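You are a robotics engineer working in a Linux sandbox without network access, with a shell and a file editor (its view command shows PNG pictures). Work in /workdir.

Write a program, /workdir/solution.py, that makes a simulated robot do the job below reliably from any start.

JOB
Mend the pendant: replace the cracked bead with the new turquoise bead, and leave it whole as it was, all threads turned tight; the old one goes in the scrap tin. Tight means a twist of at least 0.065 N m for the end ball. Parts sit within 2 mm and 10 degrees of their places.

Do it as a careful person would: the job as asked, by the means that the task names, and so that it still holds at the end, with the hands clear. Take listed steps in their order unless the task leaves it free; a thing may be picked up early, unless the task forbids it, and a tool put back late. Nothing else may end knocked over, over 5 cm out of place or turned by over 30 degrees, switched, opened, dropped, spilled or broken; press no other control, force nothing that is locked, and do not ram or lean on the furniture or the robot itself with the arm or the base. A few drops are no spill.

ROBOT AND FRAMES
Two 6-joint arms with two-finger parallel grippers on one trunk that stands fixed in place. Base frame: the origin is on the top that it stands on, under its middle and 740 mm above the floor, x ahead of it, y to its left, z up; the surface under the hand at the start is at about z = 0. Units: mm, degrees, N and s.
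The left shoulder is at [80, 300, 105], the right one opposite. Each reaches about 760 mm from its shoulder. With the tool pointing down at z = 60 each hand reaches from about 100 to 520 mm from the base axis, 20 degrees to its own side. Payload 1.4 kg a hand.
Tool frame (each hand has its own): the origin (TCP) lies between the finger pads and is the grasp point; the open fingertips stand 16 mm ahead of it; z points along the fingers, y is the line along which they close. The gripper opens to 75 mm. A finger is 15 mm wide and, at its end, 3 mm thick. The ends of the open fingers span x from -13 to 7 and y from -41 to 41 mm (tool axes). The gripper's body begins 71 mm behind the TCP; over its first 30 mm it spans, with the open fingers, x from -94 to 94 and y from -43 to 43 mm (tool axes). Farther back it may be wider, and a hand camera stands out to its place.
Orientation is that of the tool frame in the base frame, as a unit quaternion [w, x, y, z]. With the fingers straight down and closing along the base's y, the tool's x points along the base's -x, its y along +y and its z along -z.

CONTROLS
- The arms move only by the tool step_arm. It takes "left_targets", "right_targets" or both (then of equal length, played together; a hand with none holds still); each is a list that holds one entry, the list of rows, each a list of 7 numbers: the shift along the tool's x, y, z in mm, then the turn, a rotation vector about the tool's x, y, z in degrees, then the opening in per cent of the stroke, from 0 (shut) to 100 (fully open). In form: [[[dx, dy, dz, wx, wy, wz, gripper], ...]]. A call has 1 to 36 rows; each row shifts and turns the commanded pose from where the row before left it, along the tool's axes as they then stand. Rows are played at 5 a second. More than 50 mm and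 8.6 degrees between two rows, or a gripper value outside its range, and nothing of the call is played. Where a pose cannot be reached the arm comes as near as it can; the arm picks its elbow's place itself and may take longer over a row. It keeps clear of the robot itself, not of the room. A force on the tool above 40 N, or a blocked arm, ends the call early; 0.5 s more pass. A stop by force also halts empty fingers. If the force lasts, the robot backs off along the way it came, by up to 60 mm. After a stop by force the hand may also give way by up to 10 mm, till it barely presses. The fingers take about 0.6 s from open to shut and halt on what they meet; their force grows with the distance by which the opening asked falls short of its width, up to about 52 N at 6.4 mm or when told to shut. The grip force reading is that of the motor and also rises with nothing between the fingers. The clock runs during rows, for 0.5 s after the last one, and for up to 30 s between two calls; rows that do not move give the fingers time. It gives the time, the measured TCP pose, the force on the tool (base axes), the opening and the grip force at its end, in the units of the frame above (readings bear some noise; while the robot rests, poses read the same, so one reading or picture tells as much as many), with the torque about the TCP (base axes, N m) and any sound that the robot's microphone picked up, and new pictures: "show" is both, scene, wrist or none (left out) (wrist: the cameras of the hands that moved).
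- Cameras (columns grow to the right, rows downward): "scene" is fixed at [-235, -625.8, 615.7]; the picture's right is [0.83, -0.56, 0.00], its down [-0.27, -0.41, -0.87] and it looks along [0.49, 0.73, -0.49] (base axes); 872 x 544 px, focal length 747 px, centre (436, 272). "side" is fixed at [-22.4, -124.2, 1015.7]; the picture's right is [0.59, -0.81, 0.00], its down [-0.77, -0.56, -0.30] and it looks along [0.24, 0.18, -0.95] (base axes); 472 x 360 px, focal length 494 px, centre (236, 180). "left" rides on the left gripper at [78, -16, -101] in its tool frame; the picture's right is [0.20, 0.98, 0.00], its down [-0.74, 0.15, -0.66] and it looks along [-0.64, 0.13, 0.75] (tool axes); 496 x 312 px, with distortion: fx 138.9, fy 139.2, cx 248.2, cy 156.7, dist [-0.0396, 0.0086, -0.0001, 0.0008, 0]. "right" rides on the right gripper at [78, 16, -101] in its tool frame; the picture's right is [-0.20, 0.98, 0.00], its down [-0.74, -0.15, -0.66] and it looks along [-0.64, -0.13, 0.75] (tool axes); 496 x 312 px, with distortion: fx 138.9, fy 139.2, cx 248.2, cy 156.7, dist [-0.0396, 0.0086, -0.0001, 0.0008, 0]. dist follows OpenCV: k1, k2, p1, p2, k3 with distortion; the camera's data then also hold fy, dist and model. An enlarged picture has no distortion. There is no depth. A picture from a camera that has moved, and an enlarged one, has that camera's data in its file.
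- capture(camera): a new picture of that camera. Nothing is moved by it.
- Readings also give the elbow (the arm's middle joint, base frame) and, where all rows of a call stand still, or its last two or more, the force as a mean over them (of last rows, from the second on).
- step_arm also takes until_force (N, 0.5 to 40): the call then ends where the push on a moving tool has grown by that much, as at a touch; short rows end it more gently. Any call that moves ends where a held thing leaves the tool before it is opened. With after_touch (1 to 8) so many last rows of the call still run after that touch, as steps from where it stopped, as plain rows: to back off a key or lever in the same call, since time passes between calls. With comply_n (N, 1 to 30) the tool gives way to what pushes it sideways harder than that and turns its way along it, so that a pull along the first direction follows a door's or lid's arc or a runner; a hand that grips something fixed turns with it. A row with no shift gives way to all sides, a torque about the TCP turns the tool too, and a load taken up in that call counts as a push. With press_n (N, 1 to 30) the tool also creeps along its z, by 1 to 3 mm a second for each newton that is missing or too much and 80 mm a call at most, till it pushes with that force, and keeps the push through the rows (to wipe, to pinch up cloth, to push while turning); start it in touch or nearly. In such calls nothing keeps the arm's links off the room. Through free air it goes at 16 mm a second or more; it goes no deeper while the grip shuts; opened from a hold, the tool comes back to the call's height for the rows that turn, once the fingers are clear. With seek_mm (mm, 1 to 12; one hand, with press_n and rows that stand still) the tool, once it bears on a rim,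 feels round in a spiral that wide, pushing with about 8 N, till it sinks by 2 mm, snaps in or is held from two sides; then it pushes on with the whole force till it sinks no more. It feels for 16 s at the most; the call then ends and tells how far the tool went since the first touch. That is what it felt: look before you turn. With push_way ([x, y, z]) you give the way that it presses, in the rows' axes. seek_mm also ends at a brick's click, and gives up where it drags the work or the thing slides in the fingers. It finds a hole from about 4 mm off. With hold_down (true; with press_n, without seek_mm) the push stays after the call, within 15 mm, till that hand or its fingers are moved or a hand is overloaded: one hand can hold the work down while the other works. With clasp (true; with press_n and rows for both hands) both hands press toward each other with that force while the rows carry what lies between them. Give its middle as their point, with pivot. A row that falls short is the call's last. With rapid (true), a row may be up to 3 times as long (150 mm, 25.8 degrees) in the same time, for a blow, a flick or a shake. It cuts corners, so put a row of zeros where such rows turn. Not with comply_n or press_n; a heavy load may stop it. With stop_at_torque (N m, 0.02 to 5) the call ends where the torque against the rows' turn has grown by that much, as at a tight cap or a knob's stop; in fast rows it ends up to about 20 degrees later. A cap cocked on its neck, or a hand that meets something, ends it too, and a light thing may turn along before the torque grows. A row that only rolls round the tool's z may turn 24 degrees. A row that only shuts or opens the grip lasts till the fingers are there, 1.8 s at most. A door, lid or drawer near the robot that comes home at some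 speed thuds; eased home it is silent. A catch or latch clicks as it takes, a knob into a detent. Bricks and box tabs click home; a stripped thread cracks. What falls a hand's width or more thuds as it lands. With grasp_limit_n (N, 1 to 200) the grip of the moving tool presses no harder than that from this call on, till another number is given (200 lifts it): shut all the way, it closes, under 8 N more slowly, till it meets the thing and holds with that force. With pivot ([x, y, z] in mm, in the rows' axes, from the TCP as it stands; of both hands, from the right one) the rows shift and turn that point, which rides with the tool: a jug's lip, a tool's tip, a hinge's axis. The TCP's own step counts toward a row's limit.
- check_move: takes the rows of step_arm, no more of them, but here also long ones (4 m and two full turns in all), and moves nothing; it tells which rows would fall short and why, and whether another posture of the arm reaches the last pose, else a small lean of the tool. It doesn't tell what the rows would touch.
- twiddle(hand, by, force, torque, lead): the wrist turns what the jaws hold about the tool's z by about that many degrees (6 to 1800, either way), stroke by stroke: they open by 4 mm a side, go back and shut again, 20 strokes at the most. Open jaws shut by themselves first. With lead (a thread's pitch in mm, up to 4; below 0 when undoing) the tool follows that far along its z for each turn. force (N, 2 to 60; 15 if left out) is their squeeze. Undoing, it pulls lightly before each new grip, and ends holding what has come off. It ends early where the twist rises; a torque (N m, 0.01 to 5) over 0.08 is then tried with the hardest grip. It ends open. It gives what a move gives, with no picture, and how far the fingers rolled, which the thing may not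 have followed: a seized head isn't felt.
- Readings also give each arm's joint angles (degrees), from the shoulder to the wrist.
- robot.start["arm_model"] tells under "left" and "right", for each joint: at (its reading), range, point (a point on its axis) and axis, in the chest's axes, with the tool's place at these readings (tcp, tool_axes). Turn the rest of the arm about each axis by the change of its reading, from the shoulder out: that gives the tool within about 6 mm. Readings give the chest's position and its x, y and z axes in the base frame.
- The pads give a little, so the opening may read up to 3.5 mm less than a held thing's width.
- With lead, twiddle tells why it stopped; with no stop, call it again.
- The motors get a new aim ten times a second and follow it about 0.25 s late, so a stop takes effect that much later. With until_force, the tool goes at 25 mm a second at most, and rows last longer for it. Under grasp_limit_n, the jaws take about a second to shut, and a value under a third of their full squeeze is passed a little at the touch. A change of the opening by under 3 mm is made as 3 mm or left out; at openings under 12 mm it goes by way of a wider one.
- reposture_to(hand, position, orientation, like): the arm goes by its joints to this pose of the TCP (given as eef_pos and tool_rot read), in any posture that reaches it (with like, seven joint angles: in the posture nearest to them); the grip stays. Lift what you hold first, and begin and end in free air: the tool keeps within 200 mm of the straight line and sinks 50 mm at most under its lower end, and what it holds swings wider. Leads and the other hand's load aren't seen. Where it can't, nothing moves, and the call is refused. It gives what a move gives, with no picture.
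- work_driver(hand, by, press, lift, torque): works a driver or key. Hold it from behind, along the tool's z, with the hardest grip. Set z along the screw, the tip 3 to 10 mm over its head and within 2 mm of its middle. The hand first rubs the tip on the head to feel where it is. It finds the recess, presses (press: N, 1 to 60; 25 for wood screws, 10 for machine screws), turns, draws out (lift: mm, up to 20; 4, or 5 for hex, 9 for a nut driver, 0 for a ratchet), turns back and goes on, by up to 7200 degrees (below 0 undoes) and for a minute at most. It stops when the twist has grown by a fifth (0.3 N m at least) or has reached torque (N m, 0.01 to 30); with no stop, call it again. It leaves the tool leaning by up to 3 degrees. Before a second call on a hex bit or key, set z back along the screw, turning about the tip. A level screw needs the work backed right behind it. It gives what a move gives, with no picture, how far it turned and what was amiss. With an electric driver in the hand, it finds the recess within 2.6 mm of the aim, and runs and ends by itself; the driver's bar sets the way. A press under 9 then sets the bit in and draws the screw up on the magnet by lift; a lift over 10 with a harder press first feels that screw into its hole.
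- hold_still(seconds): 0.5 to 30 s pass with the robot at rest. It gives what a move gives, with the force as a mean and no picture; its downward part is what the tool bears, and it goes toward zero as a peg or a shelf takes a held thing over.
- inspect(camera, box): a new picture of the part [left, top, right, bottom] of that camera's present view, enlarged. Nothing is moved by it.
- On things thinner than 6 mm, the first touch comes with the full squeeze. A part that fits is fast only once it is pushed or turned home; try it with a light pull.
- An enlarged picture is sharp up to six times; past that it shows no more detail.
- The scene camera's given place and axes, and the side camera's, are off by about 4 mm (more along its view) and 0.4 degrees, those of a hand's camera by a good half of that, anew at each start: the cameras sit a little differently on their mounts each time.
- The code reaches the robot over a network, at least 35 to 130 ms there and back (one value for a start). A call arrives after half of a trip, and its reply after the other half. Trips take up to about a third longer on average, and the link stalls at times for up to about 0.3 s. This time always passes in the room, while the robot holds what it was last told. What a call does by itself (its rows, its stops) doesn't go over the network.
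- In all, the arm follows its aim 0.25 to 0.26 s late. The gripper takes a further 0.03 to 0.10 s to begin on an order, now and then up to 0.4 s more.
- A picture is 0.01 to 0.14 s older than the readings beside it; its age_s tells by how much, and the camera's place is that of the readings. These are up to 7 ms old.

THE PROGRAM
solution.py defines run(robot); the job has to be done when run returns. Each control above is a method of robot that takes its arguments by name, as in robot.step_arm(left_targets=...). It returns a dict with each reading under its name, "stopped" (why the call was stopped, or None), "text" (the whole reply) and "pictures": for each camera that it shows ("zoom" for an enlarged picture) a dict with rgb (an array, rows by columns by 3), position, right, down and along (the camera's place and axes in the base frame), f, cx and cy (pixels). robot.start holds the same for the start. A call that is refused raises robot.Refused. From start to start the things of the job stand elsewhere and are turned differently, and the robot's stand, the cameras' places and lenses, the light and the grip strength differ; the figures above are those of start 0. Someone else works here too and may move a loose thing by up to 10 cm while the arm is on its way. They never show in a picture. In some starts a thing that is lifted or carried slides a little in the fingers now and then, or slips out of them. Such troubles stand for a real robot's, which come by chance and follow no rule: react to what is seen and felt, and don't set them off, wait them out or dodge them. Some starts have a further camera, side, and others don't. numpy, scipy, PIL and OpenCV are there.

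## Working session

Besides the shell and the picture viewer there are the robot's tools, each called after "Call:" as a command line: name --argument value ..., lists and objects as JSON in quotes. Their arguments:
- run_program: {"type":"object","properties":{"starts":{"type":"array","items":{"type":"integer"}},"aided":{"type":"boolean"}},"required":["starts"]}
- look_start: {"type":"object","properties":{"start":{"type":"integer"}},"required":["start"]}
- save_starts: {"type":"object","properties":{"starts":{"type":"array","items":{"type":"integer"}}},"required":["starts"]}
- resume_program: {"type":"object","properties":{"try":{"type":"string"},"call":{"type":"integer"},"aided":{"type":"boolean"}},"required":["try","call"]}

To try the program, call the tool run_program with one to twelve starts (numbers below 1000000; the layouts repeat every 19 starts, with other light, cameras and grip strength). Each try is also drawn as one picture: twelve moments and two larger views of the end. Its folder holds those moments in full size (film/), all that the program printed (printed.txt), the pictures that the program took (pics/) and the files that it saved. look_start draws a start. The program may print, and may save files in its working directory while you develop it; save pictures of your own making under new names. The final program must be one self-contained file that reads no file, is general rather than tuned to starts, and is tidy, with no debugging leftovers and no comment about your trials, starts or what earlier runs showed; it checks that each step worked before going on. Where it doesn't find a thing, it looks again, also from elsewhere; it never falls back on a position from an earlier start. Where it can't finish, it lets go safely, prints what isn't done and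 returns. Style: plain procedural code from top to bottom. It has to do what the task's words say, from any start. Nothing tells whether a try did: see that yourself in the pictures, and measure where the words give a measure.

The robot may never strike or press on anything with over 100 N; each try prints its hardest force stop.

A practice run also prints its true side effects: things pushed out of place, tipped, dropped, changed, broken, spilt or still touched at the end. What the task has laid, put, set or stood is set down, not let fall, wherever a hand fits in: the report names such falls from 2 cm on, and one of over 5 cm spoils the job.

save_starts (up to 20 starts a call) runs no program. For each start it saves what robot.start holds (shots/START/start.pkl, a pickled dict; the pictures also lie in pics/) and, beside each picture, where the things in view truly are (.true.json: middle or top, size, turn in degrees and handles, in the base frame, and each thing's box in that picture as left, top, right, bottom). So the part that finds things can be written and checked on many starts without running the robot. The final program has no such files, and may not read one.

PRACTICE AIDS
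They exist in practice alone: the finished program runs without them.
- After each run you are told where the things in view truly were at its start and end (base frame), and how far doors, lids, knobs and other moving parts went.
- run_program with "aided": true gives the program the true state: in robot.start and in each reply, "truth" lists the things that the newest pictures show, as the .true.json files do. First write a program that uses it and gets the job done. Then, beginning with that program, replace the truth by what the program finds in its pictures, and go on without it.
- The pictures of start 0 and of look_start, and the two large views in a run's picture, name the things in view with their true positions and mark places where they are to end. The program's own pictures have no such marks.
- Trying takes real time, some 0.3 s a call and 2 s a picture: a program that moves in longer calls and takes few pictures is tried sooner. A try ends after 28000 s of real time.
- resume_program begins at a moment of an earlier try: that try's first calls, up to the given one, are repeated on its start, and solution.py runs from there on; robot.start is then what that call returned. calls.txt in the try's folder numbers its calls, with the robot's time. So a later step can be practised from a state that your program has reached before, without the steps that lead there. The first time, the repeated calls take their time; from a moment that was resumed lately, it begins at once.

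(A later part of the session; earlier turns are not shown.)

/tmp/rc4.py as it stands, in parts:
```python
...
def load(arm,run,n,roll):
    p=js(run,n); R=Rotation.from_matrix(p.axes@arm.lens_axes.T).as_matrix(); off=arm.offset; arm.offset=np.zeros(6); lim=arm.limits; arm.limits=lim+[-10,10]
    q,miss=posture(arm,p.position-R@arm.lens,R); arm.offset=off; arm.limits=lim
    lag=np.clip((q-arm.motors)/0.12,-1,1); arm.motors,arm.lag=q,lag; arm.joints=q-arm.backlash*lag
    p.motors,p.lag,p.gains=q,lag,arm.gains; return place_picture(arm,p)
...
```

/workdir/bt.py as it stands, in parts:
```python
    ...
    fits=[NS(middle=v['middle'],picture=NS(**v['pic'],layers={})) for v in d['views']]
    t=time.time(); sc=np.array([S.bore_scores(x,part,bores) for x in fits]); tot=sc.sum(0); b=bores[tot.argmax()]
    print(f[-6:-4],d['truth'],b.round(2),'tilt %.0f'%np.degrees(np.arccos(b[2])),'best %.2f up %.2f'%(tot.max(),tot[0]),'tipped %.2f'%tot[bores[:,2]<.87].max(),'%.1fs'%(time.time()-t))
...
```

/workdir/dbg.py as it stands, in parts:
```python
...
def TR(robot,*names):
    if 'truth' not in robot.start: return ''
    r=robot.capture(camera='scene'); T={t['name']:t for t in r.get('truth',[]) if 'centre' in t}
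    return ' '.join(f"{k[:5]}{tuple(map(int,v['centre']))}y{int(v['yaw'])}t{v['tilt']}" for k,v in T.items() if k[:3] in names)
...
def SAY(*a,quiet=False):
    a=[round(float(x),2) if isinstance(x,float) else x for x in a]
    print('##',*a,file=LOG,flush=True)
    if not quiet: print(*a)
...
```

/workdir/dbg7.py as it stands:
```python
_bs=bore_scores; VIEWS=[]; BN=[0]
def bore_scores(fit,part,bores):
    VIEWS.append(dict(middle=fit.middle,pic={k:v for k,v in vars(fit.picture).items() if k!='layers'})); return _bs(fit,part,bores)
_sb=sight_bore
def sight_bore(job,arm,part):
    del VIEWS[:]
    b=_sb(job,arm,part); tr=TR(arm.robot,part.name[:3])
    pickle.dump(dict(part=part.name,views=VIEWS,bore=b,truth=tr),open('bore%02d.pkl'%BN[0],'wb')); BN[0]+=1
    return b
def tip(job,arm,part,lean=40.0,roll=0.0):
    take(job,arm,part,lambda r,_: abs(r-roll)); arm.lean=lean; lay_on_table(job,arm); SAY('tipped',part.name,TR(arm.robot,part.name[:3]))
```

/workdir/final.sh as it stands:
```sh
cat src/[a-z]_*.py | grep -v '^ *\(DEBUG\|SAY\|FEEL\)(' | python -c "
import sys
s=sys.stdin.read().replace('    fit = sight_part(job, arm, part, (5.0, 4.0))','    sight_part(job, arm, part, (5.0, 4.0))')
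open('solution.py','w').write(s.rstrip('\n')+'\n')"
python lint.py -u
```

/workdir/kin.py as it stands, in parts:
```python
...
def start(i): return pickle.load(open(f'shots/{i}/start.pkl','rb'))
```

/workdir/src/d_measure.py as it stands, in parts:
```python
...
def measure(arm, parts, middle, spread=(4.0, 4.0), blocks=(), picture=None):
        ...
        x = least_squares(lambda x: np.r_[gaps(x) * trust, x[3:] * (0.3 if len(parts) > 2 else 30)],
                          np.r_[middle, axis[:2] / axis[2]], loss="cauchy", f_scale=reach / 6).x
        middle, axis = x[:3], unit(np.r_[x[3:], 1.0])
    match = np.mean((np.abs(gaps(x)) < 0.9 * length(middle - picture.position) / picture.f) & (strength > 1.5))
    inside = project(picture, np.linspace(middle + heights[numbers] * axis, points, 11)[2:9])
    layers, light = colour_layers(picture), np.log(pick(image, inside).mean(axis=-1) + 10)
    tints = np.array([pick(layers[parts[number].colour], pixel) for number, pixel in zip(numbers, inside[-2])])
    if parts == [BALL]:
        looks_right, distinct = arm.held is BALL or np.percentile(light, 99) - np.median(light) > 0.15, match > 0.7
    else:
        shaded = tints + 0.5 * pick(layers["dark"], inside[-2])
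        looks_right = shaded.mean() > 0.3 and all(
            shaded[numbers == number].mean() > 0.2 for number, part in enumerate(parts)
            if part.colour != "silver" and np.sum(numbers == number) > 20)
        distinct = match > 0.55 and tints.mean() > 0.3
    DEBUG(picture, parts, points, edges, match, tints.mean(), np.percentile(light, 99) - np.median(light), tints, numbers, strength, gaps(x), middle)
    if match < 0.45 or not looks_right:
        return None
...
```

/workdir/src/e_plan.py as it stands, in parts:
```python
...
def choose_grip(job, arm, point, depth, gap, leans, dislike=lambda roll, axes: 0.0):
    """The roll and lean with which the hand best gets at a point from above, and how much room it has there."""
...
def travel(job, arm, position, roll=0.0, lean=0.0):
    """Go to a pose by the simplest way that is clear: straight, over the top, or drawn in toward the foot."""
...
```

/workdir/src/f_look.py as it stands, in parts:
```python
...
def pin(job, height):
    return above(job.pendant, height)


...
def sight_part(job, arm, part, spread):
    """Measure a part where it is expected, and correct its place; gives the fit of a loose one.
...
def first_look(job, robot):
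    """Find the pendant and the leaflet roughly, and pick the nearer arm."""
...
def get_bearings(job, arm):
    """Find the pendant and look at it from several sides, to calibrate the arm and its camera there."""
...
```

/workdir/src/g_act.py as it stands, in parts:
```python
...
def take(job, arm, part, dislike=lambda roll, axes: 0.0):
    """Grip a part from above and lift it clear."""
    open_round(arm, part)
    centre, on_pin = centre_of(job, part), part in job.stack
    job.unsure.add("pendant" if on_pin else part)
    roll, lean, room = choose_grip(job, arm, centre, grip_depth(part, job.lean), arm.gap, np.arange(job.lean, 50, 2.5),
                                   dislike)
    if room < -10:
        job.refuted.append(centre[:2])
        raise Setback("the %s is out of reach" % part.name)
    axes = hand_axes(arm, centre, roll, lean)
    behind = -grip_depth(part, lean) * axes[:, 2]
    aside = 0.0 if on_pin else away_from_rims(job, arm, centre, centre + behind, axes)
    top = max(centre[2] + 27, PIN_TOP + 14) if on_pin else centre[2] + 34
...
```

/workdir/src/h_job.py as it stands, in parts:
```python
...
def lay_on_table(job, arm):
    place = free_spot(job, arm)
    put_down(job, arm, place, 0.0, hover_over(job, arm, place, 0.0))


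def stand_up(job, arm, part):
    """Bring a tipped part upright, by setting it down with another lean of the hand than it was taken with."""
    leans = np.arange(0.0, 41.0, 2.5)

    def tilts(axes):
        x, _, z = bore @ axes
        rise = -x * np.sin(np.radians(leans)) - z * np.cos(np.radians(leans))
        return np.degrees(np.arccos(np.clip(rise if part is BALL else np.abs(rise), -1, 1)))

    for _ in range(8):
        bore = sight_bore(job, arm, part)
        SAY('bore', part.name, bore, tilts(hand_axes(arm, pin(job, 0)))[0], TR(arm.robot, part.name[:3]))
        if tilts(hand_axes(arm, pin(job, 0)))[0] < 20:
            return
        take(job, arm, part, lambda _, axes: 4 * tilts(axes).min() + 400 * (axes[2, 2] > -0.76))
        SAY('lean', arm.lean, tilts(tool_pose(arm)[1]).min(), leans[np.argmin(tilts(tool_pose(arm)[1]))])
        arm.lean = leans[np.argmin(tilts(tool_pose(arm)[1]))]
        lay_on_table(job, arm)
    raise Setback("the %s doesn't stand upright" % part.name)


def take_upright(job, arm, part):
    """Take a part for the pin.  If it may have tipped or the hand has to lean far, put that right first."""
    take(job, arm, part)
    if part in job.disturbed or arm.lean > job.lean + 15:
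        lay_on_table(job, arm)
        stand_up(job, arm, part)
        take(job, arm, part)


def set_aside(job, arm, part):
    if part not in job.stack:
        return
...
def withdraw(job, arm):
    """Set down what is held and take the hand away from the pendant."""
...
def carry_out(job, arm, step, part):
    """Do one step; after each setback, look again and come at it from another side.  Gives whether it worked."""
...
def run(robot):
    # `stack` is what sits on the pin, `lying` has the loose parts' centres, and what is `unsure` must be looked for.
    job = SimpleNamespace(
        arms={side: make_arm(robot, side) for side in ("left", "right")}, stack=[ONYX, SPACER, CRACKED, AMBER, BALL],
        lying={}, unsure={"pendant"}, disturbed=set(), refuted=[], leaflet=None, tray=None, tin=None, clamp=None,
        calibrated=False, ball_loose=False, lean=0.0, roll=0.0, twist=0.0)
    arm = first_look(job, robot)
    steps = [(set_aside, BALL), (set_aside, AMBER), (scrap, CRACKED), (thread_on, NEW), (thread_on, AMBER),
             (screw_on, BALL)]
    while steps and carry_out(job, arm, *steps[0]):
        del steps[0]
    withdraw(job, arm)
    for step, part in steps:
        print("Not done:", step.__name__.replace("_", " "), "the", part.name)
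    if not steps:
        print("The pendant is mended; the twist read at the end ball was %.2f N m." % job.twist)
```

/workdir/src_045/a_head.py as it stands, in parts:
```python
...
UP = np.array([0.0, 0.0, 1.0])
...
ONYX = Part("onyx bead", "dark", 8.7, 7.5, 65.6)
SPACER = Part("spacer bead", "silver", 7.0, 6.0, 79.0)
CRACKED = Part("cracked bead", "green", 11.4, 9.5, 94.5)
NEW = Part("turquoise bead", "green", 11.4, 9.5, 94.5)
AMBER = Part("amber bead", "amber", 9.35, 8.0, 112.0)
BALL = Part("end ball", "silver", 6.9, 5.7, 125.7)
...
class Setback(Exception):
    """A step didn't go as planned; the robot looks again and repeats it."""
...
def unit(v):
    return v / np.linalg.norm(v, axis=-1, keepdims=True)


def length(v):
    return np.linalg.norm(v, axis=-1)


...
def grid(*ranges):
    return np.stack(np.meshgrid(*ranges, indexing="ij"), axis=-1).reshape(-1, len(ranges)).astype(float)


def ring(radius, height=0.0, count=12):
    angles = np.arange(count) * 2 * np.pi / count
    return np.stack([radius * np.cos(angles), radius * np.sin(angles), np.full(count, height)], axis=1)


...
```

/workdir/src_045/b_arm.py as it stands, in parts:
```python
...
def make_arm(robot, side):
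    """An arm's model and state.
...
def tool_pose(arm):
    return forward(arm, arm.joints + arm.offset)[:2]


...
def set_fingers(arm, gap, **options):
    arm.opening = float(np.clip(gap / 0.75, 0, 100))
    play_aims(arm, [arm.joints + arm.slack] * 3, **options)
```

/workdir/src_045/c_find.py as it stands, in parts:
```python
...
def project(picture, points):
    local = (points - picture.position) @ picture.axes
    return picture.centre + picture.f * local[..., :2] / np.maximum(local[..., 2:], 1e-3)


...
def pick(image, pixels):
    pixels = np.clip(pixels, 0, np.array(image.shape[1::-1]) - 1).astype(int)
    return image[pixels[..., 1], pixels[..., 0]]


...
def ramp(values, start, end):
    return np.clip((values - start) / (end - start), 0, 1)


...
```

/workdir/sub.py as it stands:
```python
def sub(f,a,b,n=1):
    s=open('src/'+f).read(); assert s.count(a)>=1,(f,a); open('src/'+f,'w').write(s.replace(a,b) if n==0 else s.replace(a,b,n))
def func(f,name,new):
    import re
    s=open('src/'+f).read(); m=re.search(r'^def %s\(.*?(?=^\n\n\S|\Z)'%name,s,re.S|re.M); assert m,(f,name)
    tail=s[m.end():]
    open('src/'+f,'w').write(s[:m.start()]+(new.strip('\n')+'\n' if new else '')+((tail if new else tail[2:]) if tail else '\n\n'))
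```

View /workdir/tmp/a.png

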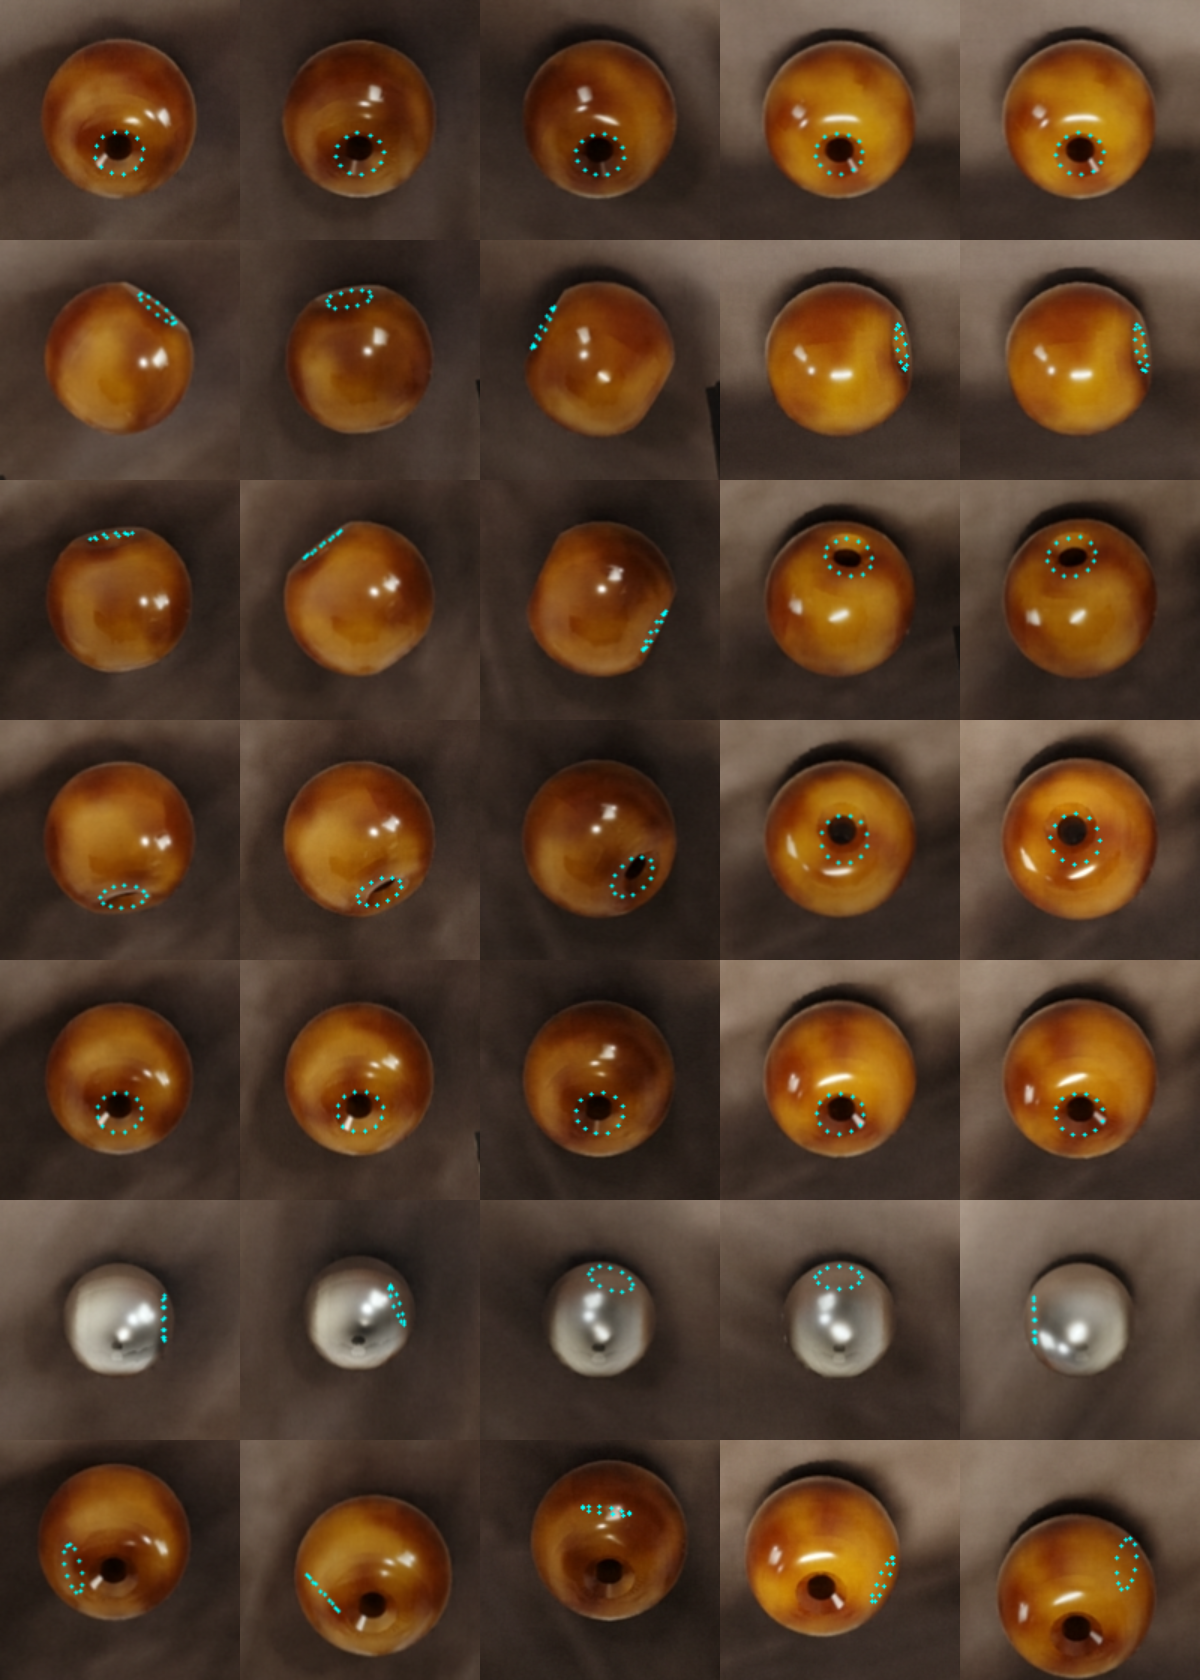

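```bash
cd /workdir && PYTHONPATH=.:$PYTHONPATH python3 - <<'E'
from sub import sub, func
func('d_measure.py','bore_scores','''
def bore_scores(fit, bead, bores):
    """How well a picture agrees with each direction of a bead's bore: flats cut its outline, and the hole is dark."""
    picture, sight = fit.picture, unit(fit.middle - fit.picture.position)
    across = unit(np.cross(sight, picture.axes[:, 1]))
    circle, radii = ring(1.0, count=72), np.arange(bead.radius - 4.5, bead.radius + 2.5, 0.1)
    spokes = circle @ [across, np.cross(sight, across), sight]
    image = cv2.GaussianBlur(picture.rgb.astype(np.float32), (0, 0), 0.7)
    pixels = project(picture, fit.middle + spokes[:, None] * radii[:, None]).astype(np.float32) - 0.5
    edges = length(gaussian_filter1d(cv2.remap(image, pixels, None, cv2.INTER_LINEAR), 1.5, axis=1, order=1))
    edges /= edges.max(axis=1, keepdims=True) + 0.5
    shifts = grid(*[np.arange(-1.2, 1.3, 0.15)] * 2, [-0.3, -0.15, 0.0, 0.15]) @ np.c_[circle[:, :2], np.ones(72)].T
    light, scores = np.log(image.mean(axis=2) + 10), []
    for bore in bores * np.where(bores @ sight < 0, 1, -1)[:, None]:
        outward, facing = np.abs(spokes @ bore), -bore @ sight
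        flat = np.arccos(np.minimum(bead.half / bead.radius / np.hypot(outward, facing), 1))
        outline = bead.radius * np.cos(np.maximum(flat - np.arctan2(facing, outward), 0)) + shifts
        on_edges = edges[np.arange(72), np.round((outline - radii[0]) / 0.1).astype(int)].mean(axis=1).max()
        mouth, disc = fit.middle + (bead.half - 0.7) * bore, circle[::6, :2] @ np.linalg.svd([bore])[2][1:]
        hole, rim = (pick(light, project(picture, mouth + radius * disc)) for radius in (0.8, 2.8))
        scores.append(on_edges + 0.3 * ramp(facing, 0.2, 0.5) * np.tanh(2 * (np.percentile(rim, 25) - hole.mean())))
    return np.array(scores)
''')
func('f_look.py','sight_bore','''
def sight_bore(job, arm, bead):
    """The direction of a loose bead's bore, from views round it."""
    bores = np.vstack([ring(np.sin(tilt), np.cos(tilt), 1 + int(50 * np.sin(tilt)))
                       for tilt in np.linspace(0, np.pi / 2, 13)])
    scores = np.zeros(len(bores))
    for wanted in (-100, -50, 0, 50, 100):
        point = job.lying[bead] + UP * 36
        roll, lean, _ = choose_grip(job, arm, point, 0.0, arm.gap, [job.lean], lambda roll, _: abs(roll - wanted))
        travel(job, arm, point, roll, lean)
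        scores += bore_scores(sight_part(job, arm, bead, (9.0, 8.0)), bead, bores)
    return bores[np.argmax(scores)]
''')
func('h_job.py','stand_up','''
def stand_up(job, arm, bead):
    """Bring a tipped bead upright, by setting it down with another lean of the hand than it was taken with."""
    leans = np.arange(0.0, 41.0, 2.5)

    def tilts(axes):
        x, _, z = bore @ axes
        return np.degrees(np.arccos(np.abs(x * np.sin(np.radians(leans)) + z * np.cos(np.radians(leans))).clip(0, 1)))

    for _ in range(8):
        bore = sight_bore(job, arm, bead)
        SAY('bore', bead.name, bore, np.degrees(np.arccos(bore[2])), TR(arm.robot, bead.name[:3]))
        if bore[2] > np.cos(np.radians(20)):
            return
        take(job, arm, bead, lambda _, axes: 4 * tilts(axes).min())
        SAY('lean', arm.lean, tilts(tool_pose(arm)[1]).min(), leans[np.argmin(tilts(tool_pose(arm)[1]))])
        arm.lean = leans[np.argmin(tilts(tool_pose(arm)[1]))]
        lay_on_table(job, arm)
    raise Setback("the %s doesn't stand upright" % bead.name)
''')
func('h_job.py','take_upright','''
def take_upright(job, arm, part):
    """Take a part for the pin.  If it may have tipped, or the hand has to lean far, put that right first."""
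    take(job, arm, part)
    may_be_tipped = part in job.disturbed and part is not BALL
    if may_be_tipped or arm.lean > job.lean + 15:
        lay_on_table(job, arm)
        if may_be_tipped:
            stand_up(job, arm, part)
        take(job, arm, part)
''')
sub('g_act.py','np.arange(job.lean, 50, 2.5)','np.arange(job.lean, 45, 2.5)')
sub('d_measure.py','''        looks_right, distinct = arm.held is BALL or np.percentile(light, 99) - np.median(light) > 0.15, match > 0.7
''','''        shiny = np.percentile(light, 99) - np.median(light) > 0.15
        coloured = pick(layers["amber"] + layers["green"], inside).mean() > 0.5
        looks_right, distinct = arm.held is BALL or (shiny and not coloured), match > 0.7
''')
E
sh build.sh dbg.py dbg7.py dbg6.py; python3 bt.py 048_start120 5
cat > dbg6.py <<'E'
def run(robot):
    st = pickle.load(open('/workdir/shots/120/start.pkl','rb'))
    for k in ('arm_model','pictures'): robot.start[k] = st[k]
    job = SimpleNamespace(
        arms={side: make_arm(robot, side) for side in ("left", "right")}, stack=[ONYX, SPACER, CRACKED, AMBER, BALL],
        lying={}, unsure={"pendant"}, disturbed=set(), refuted=[], leaflet=None, tray=None, tin=None, clamp=None, calibrated=False,
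        ball_loose=True, lean=0.0, roll=0.0, twist=0.0)
    print(robot.start['time'], robot.start['right_finger_gap'], TR(robot,'tur'))
    arm = first_look(job, robot); job.arms['left'].raised=True
    job.stack = [ONYX, SPACER]; job.pendant=np.array([129.,-28.])
    arm.opening = arm.gap / .75
    set_fingers(arm, 75)
    get_bearings(job, arm)
    job.lying[NEW] = np.array([316., 90., 9.5]); job.lying[AMBER] = np.array([225., -83., 8.]); job.lying[BALL] = np.array([227., -24., 5.7])
    job.unsure |= {AMBER, BALL}; job.disturbed.add(NEW)
    print(carry_out(job, arm, thread_on, NEW))
    withdraw(job, arm)
E
sed -i "s/^\( *\)SAY('part', \(.*\))$/\1SAY('part', \2, quiet=not fit)/" src/f_look.py; grep -n "SAY('part'" src/f_look.py; sh build.sh dbg.py dbg7.py dbg6.py
```

```text
00 amber(225, -83, 8)y-60t0 [0. 0. 1.] tilt 0 best 5.65 up 5.65 tipped 4.55 1.4s
01 amber(228, -82, 9)y12t102 [-0.09  0.96  0.26] tilt 75 best 4.04 up 3.39 tipped 4.04 1.6s
02 amber(188, 18, 9)y57t102 [-0.81  0.53  0.26] tilt 75 best 4.58 up 3.38 tipped 4.58 1.7s
03 amber(192, 13, 9)y61t139 [-0.53  0.3   0.79] tilt 37 best 5.12 up 3.80 tipped 5.12 1.8s
04 amber(193, 14, 8)y47t180 [0. 0. 1.] tilt 0 best 5.76 up 5.76 tipped 4.43 1.5s
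248:            SAY('part', part.name, found, score, fit and fit.middle, quiet=bool(fit) and score > 0.6, quiet=not fit)
Traceback (most recent call last):
  File "/workdir/lint.py", line 3, in <module>
    import solution
  File "/workdir/solution.py", line 1097
    SAY('part', part.name, found, score, fit and fit.middle, quiet=bool(fit) and score > 0.6, quiet=not fit)
                                                                                              ^^^^^^^^^^^^^
SyntaxError: keyword argument repeated: quiet
```

```bash
cd /workdir && sed -i "s/, quiet=bool(fit) and score > 0.6, quiet=not fit)/, quiet=not fit or score > 0.6)/" src/f_look.py; sh build.sh dbg.py dbg7.py dbg6.py
```

```text
(no output)
```

Call:
resume_program --try "045_start120" --call 321 --aided true

```text
start 120: the program ran to its end; ended at 1035 s after 337 calls; force stops 0; side effects: none; picture: runs/049_start120/film.png
truly, at the start (base frame, mm): pendant clamp middle [129.0, -28.0, 63.0], turned -63.0 degrees; onyx bead middle [129.0, -28.0, 66.0], turned -63.0 degrees; spacer bead middle [129.0, -28.0, 79.0], turned -63.0 degrees; turquoise bead middle [319.0, 138.0, 10.0], turned -6.0 degrees; amber bead middle [129.0, -28.0, 112.0], turned -63.0 degrees; end ball middle [129.0, -28.0, 126.0], turned -63.0 degrees; cracked bead middle [129.0, -28.0, 94.0], turned -63.0 degrees; scrap tin top [223.0, -186.0, 4.0], turned -60.0 degrees; scrap tin middle [223.0, -186.0, 9.0], turned -60.0 degrees; bead tray middle [226.0, 129.0, 7.0], turned -99.0 degrees; leaflet middle [460.0, -73.0, 133.0], turned -91.0 degrees
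truly, at the end (base frame, mm): pendant clamp middle [129.0, -28.0, 63.0], turned -63.0 degrees; onyx bead middle [128.0, -29.0, 66.0], turned -63.0 degrees; spacer bead middle [128.0, -29.0, 79.0], turned -63.0 degrees; turquoise bead middle [128.0, -28.0, 94.0], turned 69.0 degrees; amber bead middle [225.0, -83.0, 8.0], turned -60.0 degrees; end ball middle [227.0, -24.0, 6.0], turned -142.0 degrees; cracked bead middle [224.0, -189.0, 14.0], turned -114.0 degrees; scrap tin top [223.0, -187.0, 4.0], turned -61.0 degrees; scrap tin middle [223.0, -187.0, 9.0], turned -61.0 degrees; bead tray middle [226.0, 129.0, 7.0], turned -99.0 degrees; leaflet middle [460.0, -73.0, 133.0], turned -91.0 degrees
547.0 21.4 turqu(127, -29, 157)y-9t178
pendant [-17.5  11.5   0. ] 0.73 False
bore turquoise bead [0.99 0.12 0.  ] 90.0 turqu(193, 15, 11)y96t90
lean 0.0 53.25 40.0
bore turquoise bead [ 0.85 -0.36  0.38] 67.5 turqu(183, 22, 11)y-95t114
hold turquoise bead None [ 2.15  0.   10.2 ] was [0.29 0.   7.71] size 12.7 y 10.2 21.4
lean 0.0 28.72 40.0
hold fit False
bore turquoise bead [0. 0. 1.] 0.0 turqu(197, 10, 10)y75t180
True
```

```bash
cd /workdir && PYTHONPATH=.:$PYTHONPATH python3 - <<'E'
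from sub import sub
sub('h_job.py','''    # `stack` is what sits on the pin, `lying` has the loose parts' centres, and what is `unsure` must be looked for.
''','''    # `stack` is what sits on the pin, `lying` has the loose parts' centres, what is `unsure` must be looked for,
    # and what is `disturbed` has met with a setback.
''')
E
sh final.sh; awk 'length>120' solution.py; grep -n "SAY\|DEBUG\|TR(" solution.py; diff solution_045.py solution.py; cp solution.py solution_050.py; rm -rf src_050; cp -r src src_050
```

```text
625c625,627
<         looks_right, distinct = arm.held is BALL or np.percentile(light, 99) - np.median(light) > 0.15, match > 0.7
---
>         shiny = np.percentile(light, 99) - np.median(light) > 0.15
>         coloured = pick(layers["amber"] + layers["green"], inside).mean() > 0.5
>         looks_right, distinct = arm.held is BALL or (shiny and not coloured), match > 0.7
636a639,661
> def bore_scores(fit, bead, bores):
>     """How well a picture agrees with each direction of a bead's bore: flats cut its outline, and the hole is dark."""
>     picture, sight = fit.picture, unit(fit.middle - fit.picture.position)
>     across = unit(np.cross(sight, picture.axes[:, 1]))
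>     circle, radii = ring(1.0, count=72), np.arange(bead.radius - 4.5, bead.radius + 2.5, 0.1)
>     spokes = circle @ [across, np.cross(sight, across), sight]
>     image = cv2.GaussianBlur(picture.rgb.astype(np.float32), (0, 0), 0.7)
>     pixels = project(picture, fit.middle + spokes[:, None] * radii[:, None]).astype(np.float32) - 0.5
>     edges = length(gaussian_filter1d(cv2.remap(image, pixels, None, cv2.INTER_LINEAR), 1.5, axis=1, order=1))
>     edges /= edges.max(axis=1, keepdims=True) + 0.5
>     shifts = grid(*[np.arange(-1.2, 1.3, 0.15)] * 2, [-0.3, -0.15, 0.0, 0.15]) @ np.c_[circle[:, :2], np.ones(72)].T
>     light, scores = np.log(image.mean(axis=2) + 10), []
>     for bore in bores * np.where(bores @ sight < 0, 1, -1)[:, None]:
>         outward, facing = np.abs(spokes @ bore), -bore @ sight
>         flat = np.arccos(np.minimum(bead.half / bead.radius / np.hypot(outward, facing), 1))
>         outline = bead.radius * np.cos(np.maximum(flat - np.arctan2(facing, outward), 0)) + shifts
>         on_edges = edges[np.arange(72), np.round((outline - radii[0]) / 0.1).astype(int)].mean(axis=1).max()
>         mouth, disc = fit.middle + (bead.half - 0.7) * bore, circle[::6, :2] @ np.linalg.svd([bore])[2][1:]
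>         hole, rim = (pick(light, project(picture, mouth + radius * disc)) for radius in (0.8, 2.8))
>         scores.append(on_edges + 0.3 * ramp(facing, 0.2, 0.5) * np.tanh(2 * (np.percentile(rim, 25) - hole.mean())))
>     return np.array(scores)
> 
> 
766c791
< def choose_grip(job, arm, point, depth, gap, leans):
---
> def choose_grip(job, arm, point, depth, gap, leans, dislike=lambda roll, axes: 0.0):
774c799
<         choices.append((cost, roll, lean, room, position, axes))
---
>         choices.append((cost + dislike(roll, axes), roll, lean, room, position, axes))
855c880
<     """Measure a part where it is expected, and correct its place.
---
>     """Measure a part where it is expected, and correct its place; gives the fit of a loose one.
860,865c885,887
<         sight_pendant(job, arm, spread)
<     elif fit := measure(arm, [part], job.lying[part], spread):
<         centre = at_height(fit, job.lying[part][2])
<         flatness = ramp(unit(fit.picture.position - fit.middle)[2], 0.4, 0.15)
<         job.lying[part] = centre + 0.7 * flatness * (fit.middle - centre)
<     else:
---
>         return sight_pendant(job, arm, spread)
>     fit = measure(arm, [part], job.lying[part], spread)
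>     if not fit:
867a890,906
>     centre = at_height(fit, job.lying[part][2])
>     flatness = ramp(unit(fit.picture.position - fit.middle)[2], 0.4, 0.15)
>     job.lying[part] = centre + 0.7 * flatness * (fit.middle - centre)
>     return fit
> 
> 
> def sight_bore(job, arm, bead):
>     """The direction of a loose bead's bore, from views round it."""
>     bores = np.vstack([ring(np.sin(tilt), np.cos(tilt), 1 + int(50 * np.sin(tilt)))
>                        for tilt in np.linspace(0, np.pi / 2, 13)])
>     scores = np.zeros(len(bores))
>     for wanted in (-100, -50, 0, 50, 100):
>         point = job.lying[bead] + UP * 36
>         roll, lean, _ = choose_grip(job, arm, point, 0.0, arm.gap, [job.lean], lambda roll, _: abs(roll - wanted))
>         travel(job, arm, point, roll, lean)
>         scores += bore_scores(sight_part(job, arm, bead, (9.0, 8.0)), bead, bores)
>     return bores[np.argmax(scores)]
1126c1165
< def take(job, arm, part):
---
> def take(job, arm, part, dislike=lambda roll, axes: 0.0):
1131c1170,1171
<     roll, lean, room = choose_grip(job, arm, centre, grip_depth(part, job.lean), arm.gap, np.arange(job.lean, 50, 2.5))
---
>     roll, lean, room = choose_grip(job, arm, centre, grip_depth(part, job.lean), arm.gap, np.arange(job.lean, 45, 2.5),
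>                                    dislike)
1356a1397,1414
> def stand_up(job, arm, bead):
>     """Bring a tipped bead upright, by setting it down with another lean of the hand than it was taken with."""
>     leans = np.arange(0.0, 41.0, 2.5)
> 
>     def tilts(axes):
>         x, _, z = bore @ axes
>         return np.degrees(np.arccos(np.abs(x * np.sin(np.radians(leans)) + z * np.cos(np.radians(leans))).clip(0, 1)))
> 
>     for _ in range(8):
>         bore = sight_bore(job, arm, bead)
>         if bore[2] > np.cos(np.radians(20)):
>             return
>         take(job, arm, bead, lambda _, axes: 4 * tilts(axes).min())
>         arm.lean = leans[np.argmin(tilts(tool_pose(arm)[1]))]
>         lay_on_table(job, arm)
>     raise Setback("the %s doesn't stand upright" % bead.name)
> 
> 
1358c1416
<     """Take a part for the pin.  If the hand has to lean far to get at it, move it to a better place first."""
---
>     """Take a part for the pin.  If it may have tipped, or the hand has to lean far, put that right first."""
1360c1418,1419
<     if arm.lean > job.lean + 15:
---
>     may_be_tipped = part in job.disturbed and part is not BALL
>     if may_be_tipped or arm.lean > job.lean + 15:
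1361a1421,1422
>         if may_be_tipped:
>             stand_up(job, arm, part)
1460a1522
>             job.disturbed.add(part)
1465c1527,1528
<     # `stack` is what sits on the pin, `lying` has the loose parts' centres, and what is `unsure` must be looked for.
---
>     # `stack` is what sits on the pin, `lying` has the loose parts' centres, what is `unsure` must be looked for,
>     # and what is `disturbed` has met with a setback.
1468,1469c1531,1532
<         lying={}, unsure={"pendant"}, refuted=[], leaflet=None, tray=None, tin=None, clamp=None, calibrated=False,
<         ball_loose=False, lean=0.0, roll=0.0, twist=0.0)
---
>         lying={}, unsure={"pendant"}, disturbed=set(), refuted=[], leaflet=None, tray=None, tin=None, clamp=None,
>         calibrated=False, ball_loose=False, lean=0.0, roll=0.0, twist=0.0)
```

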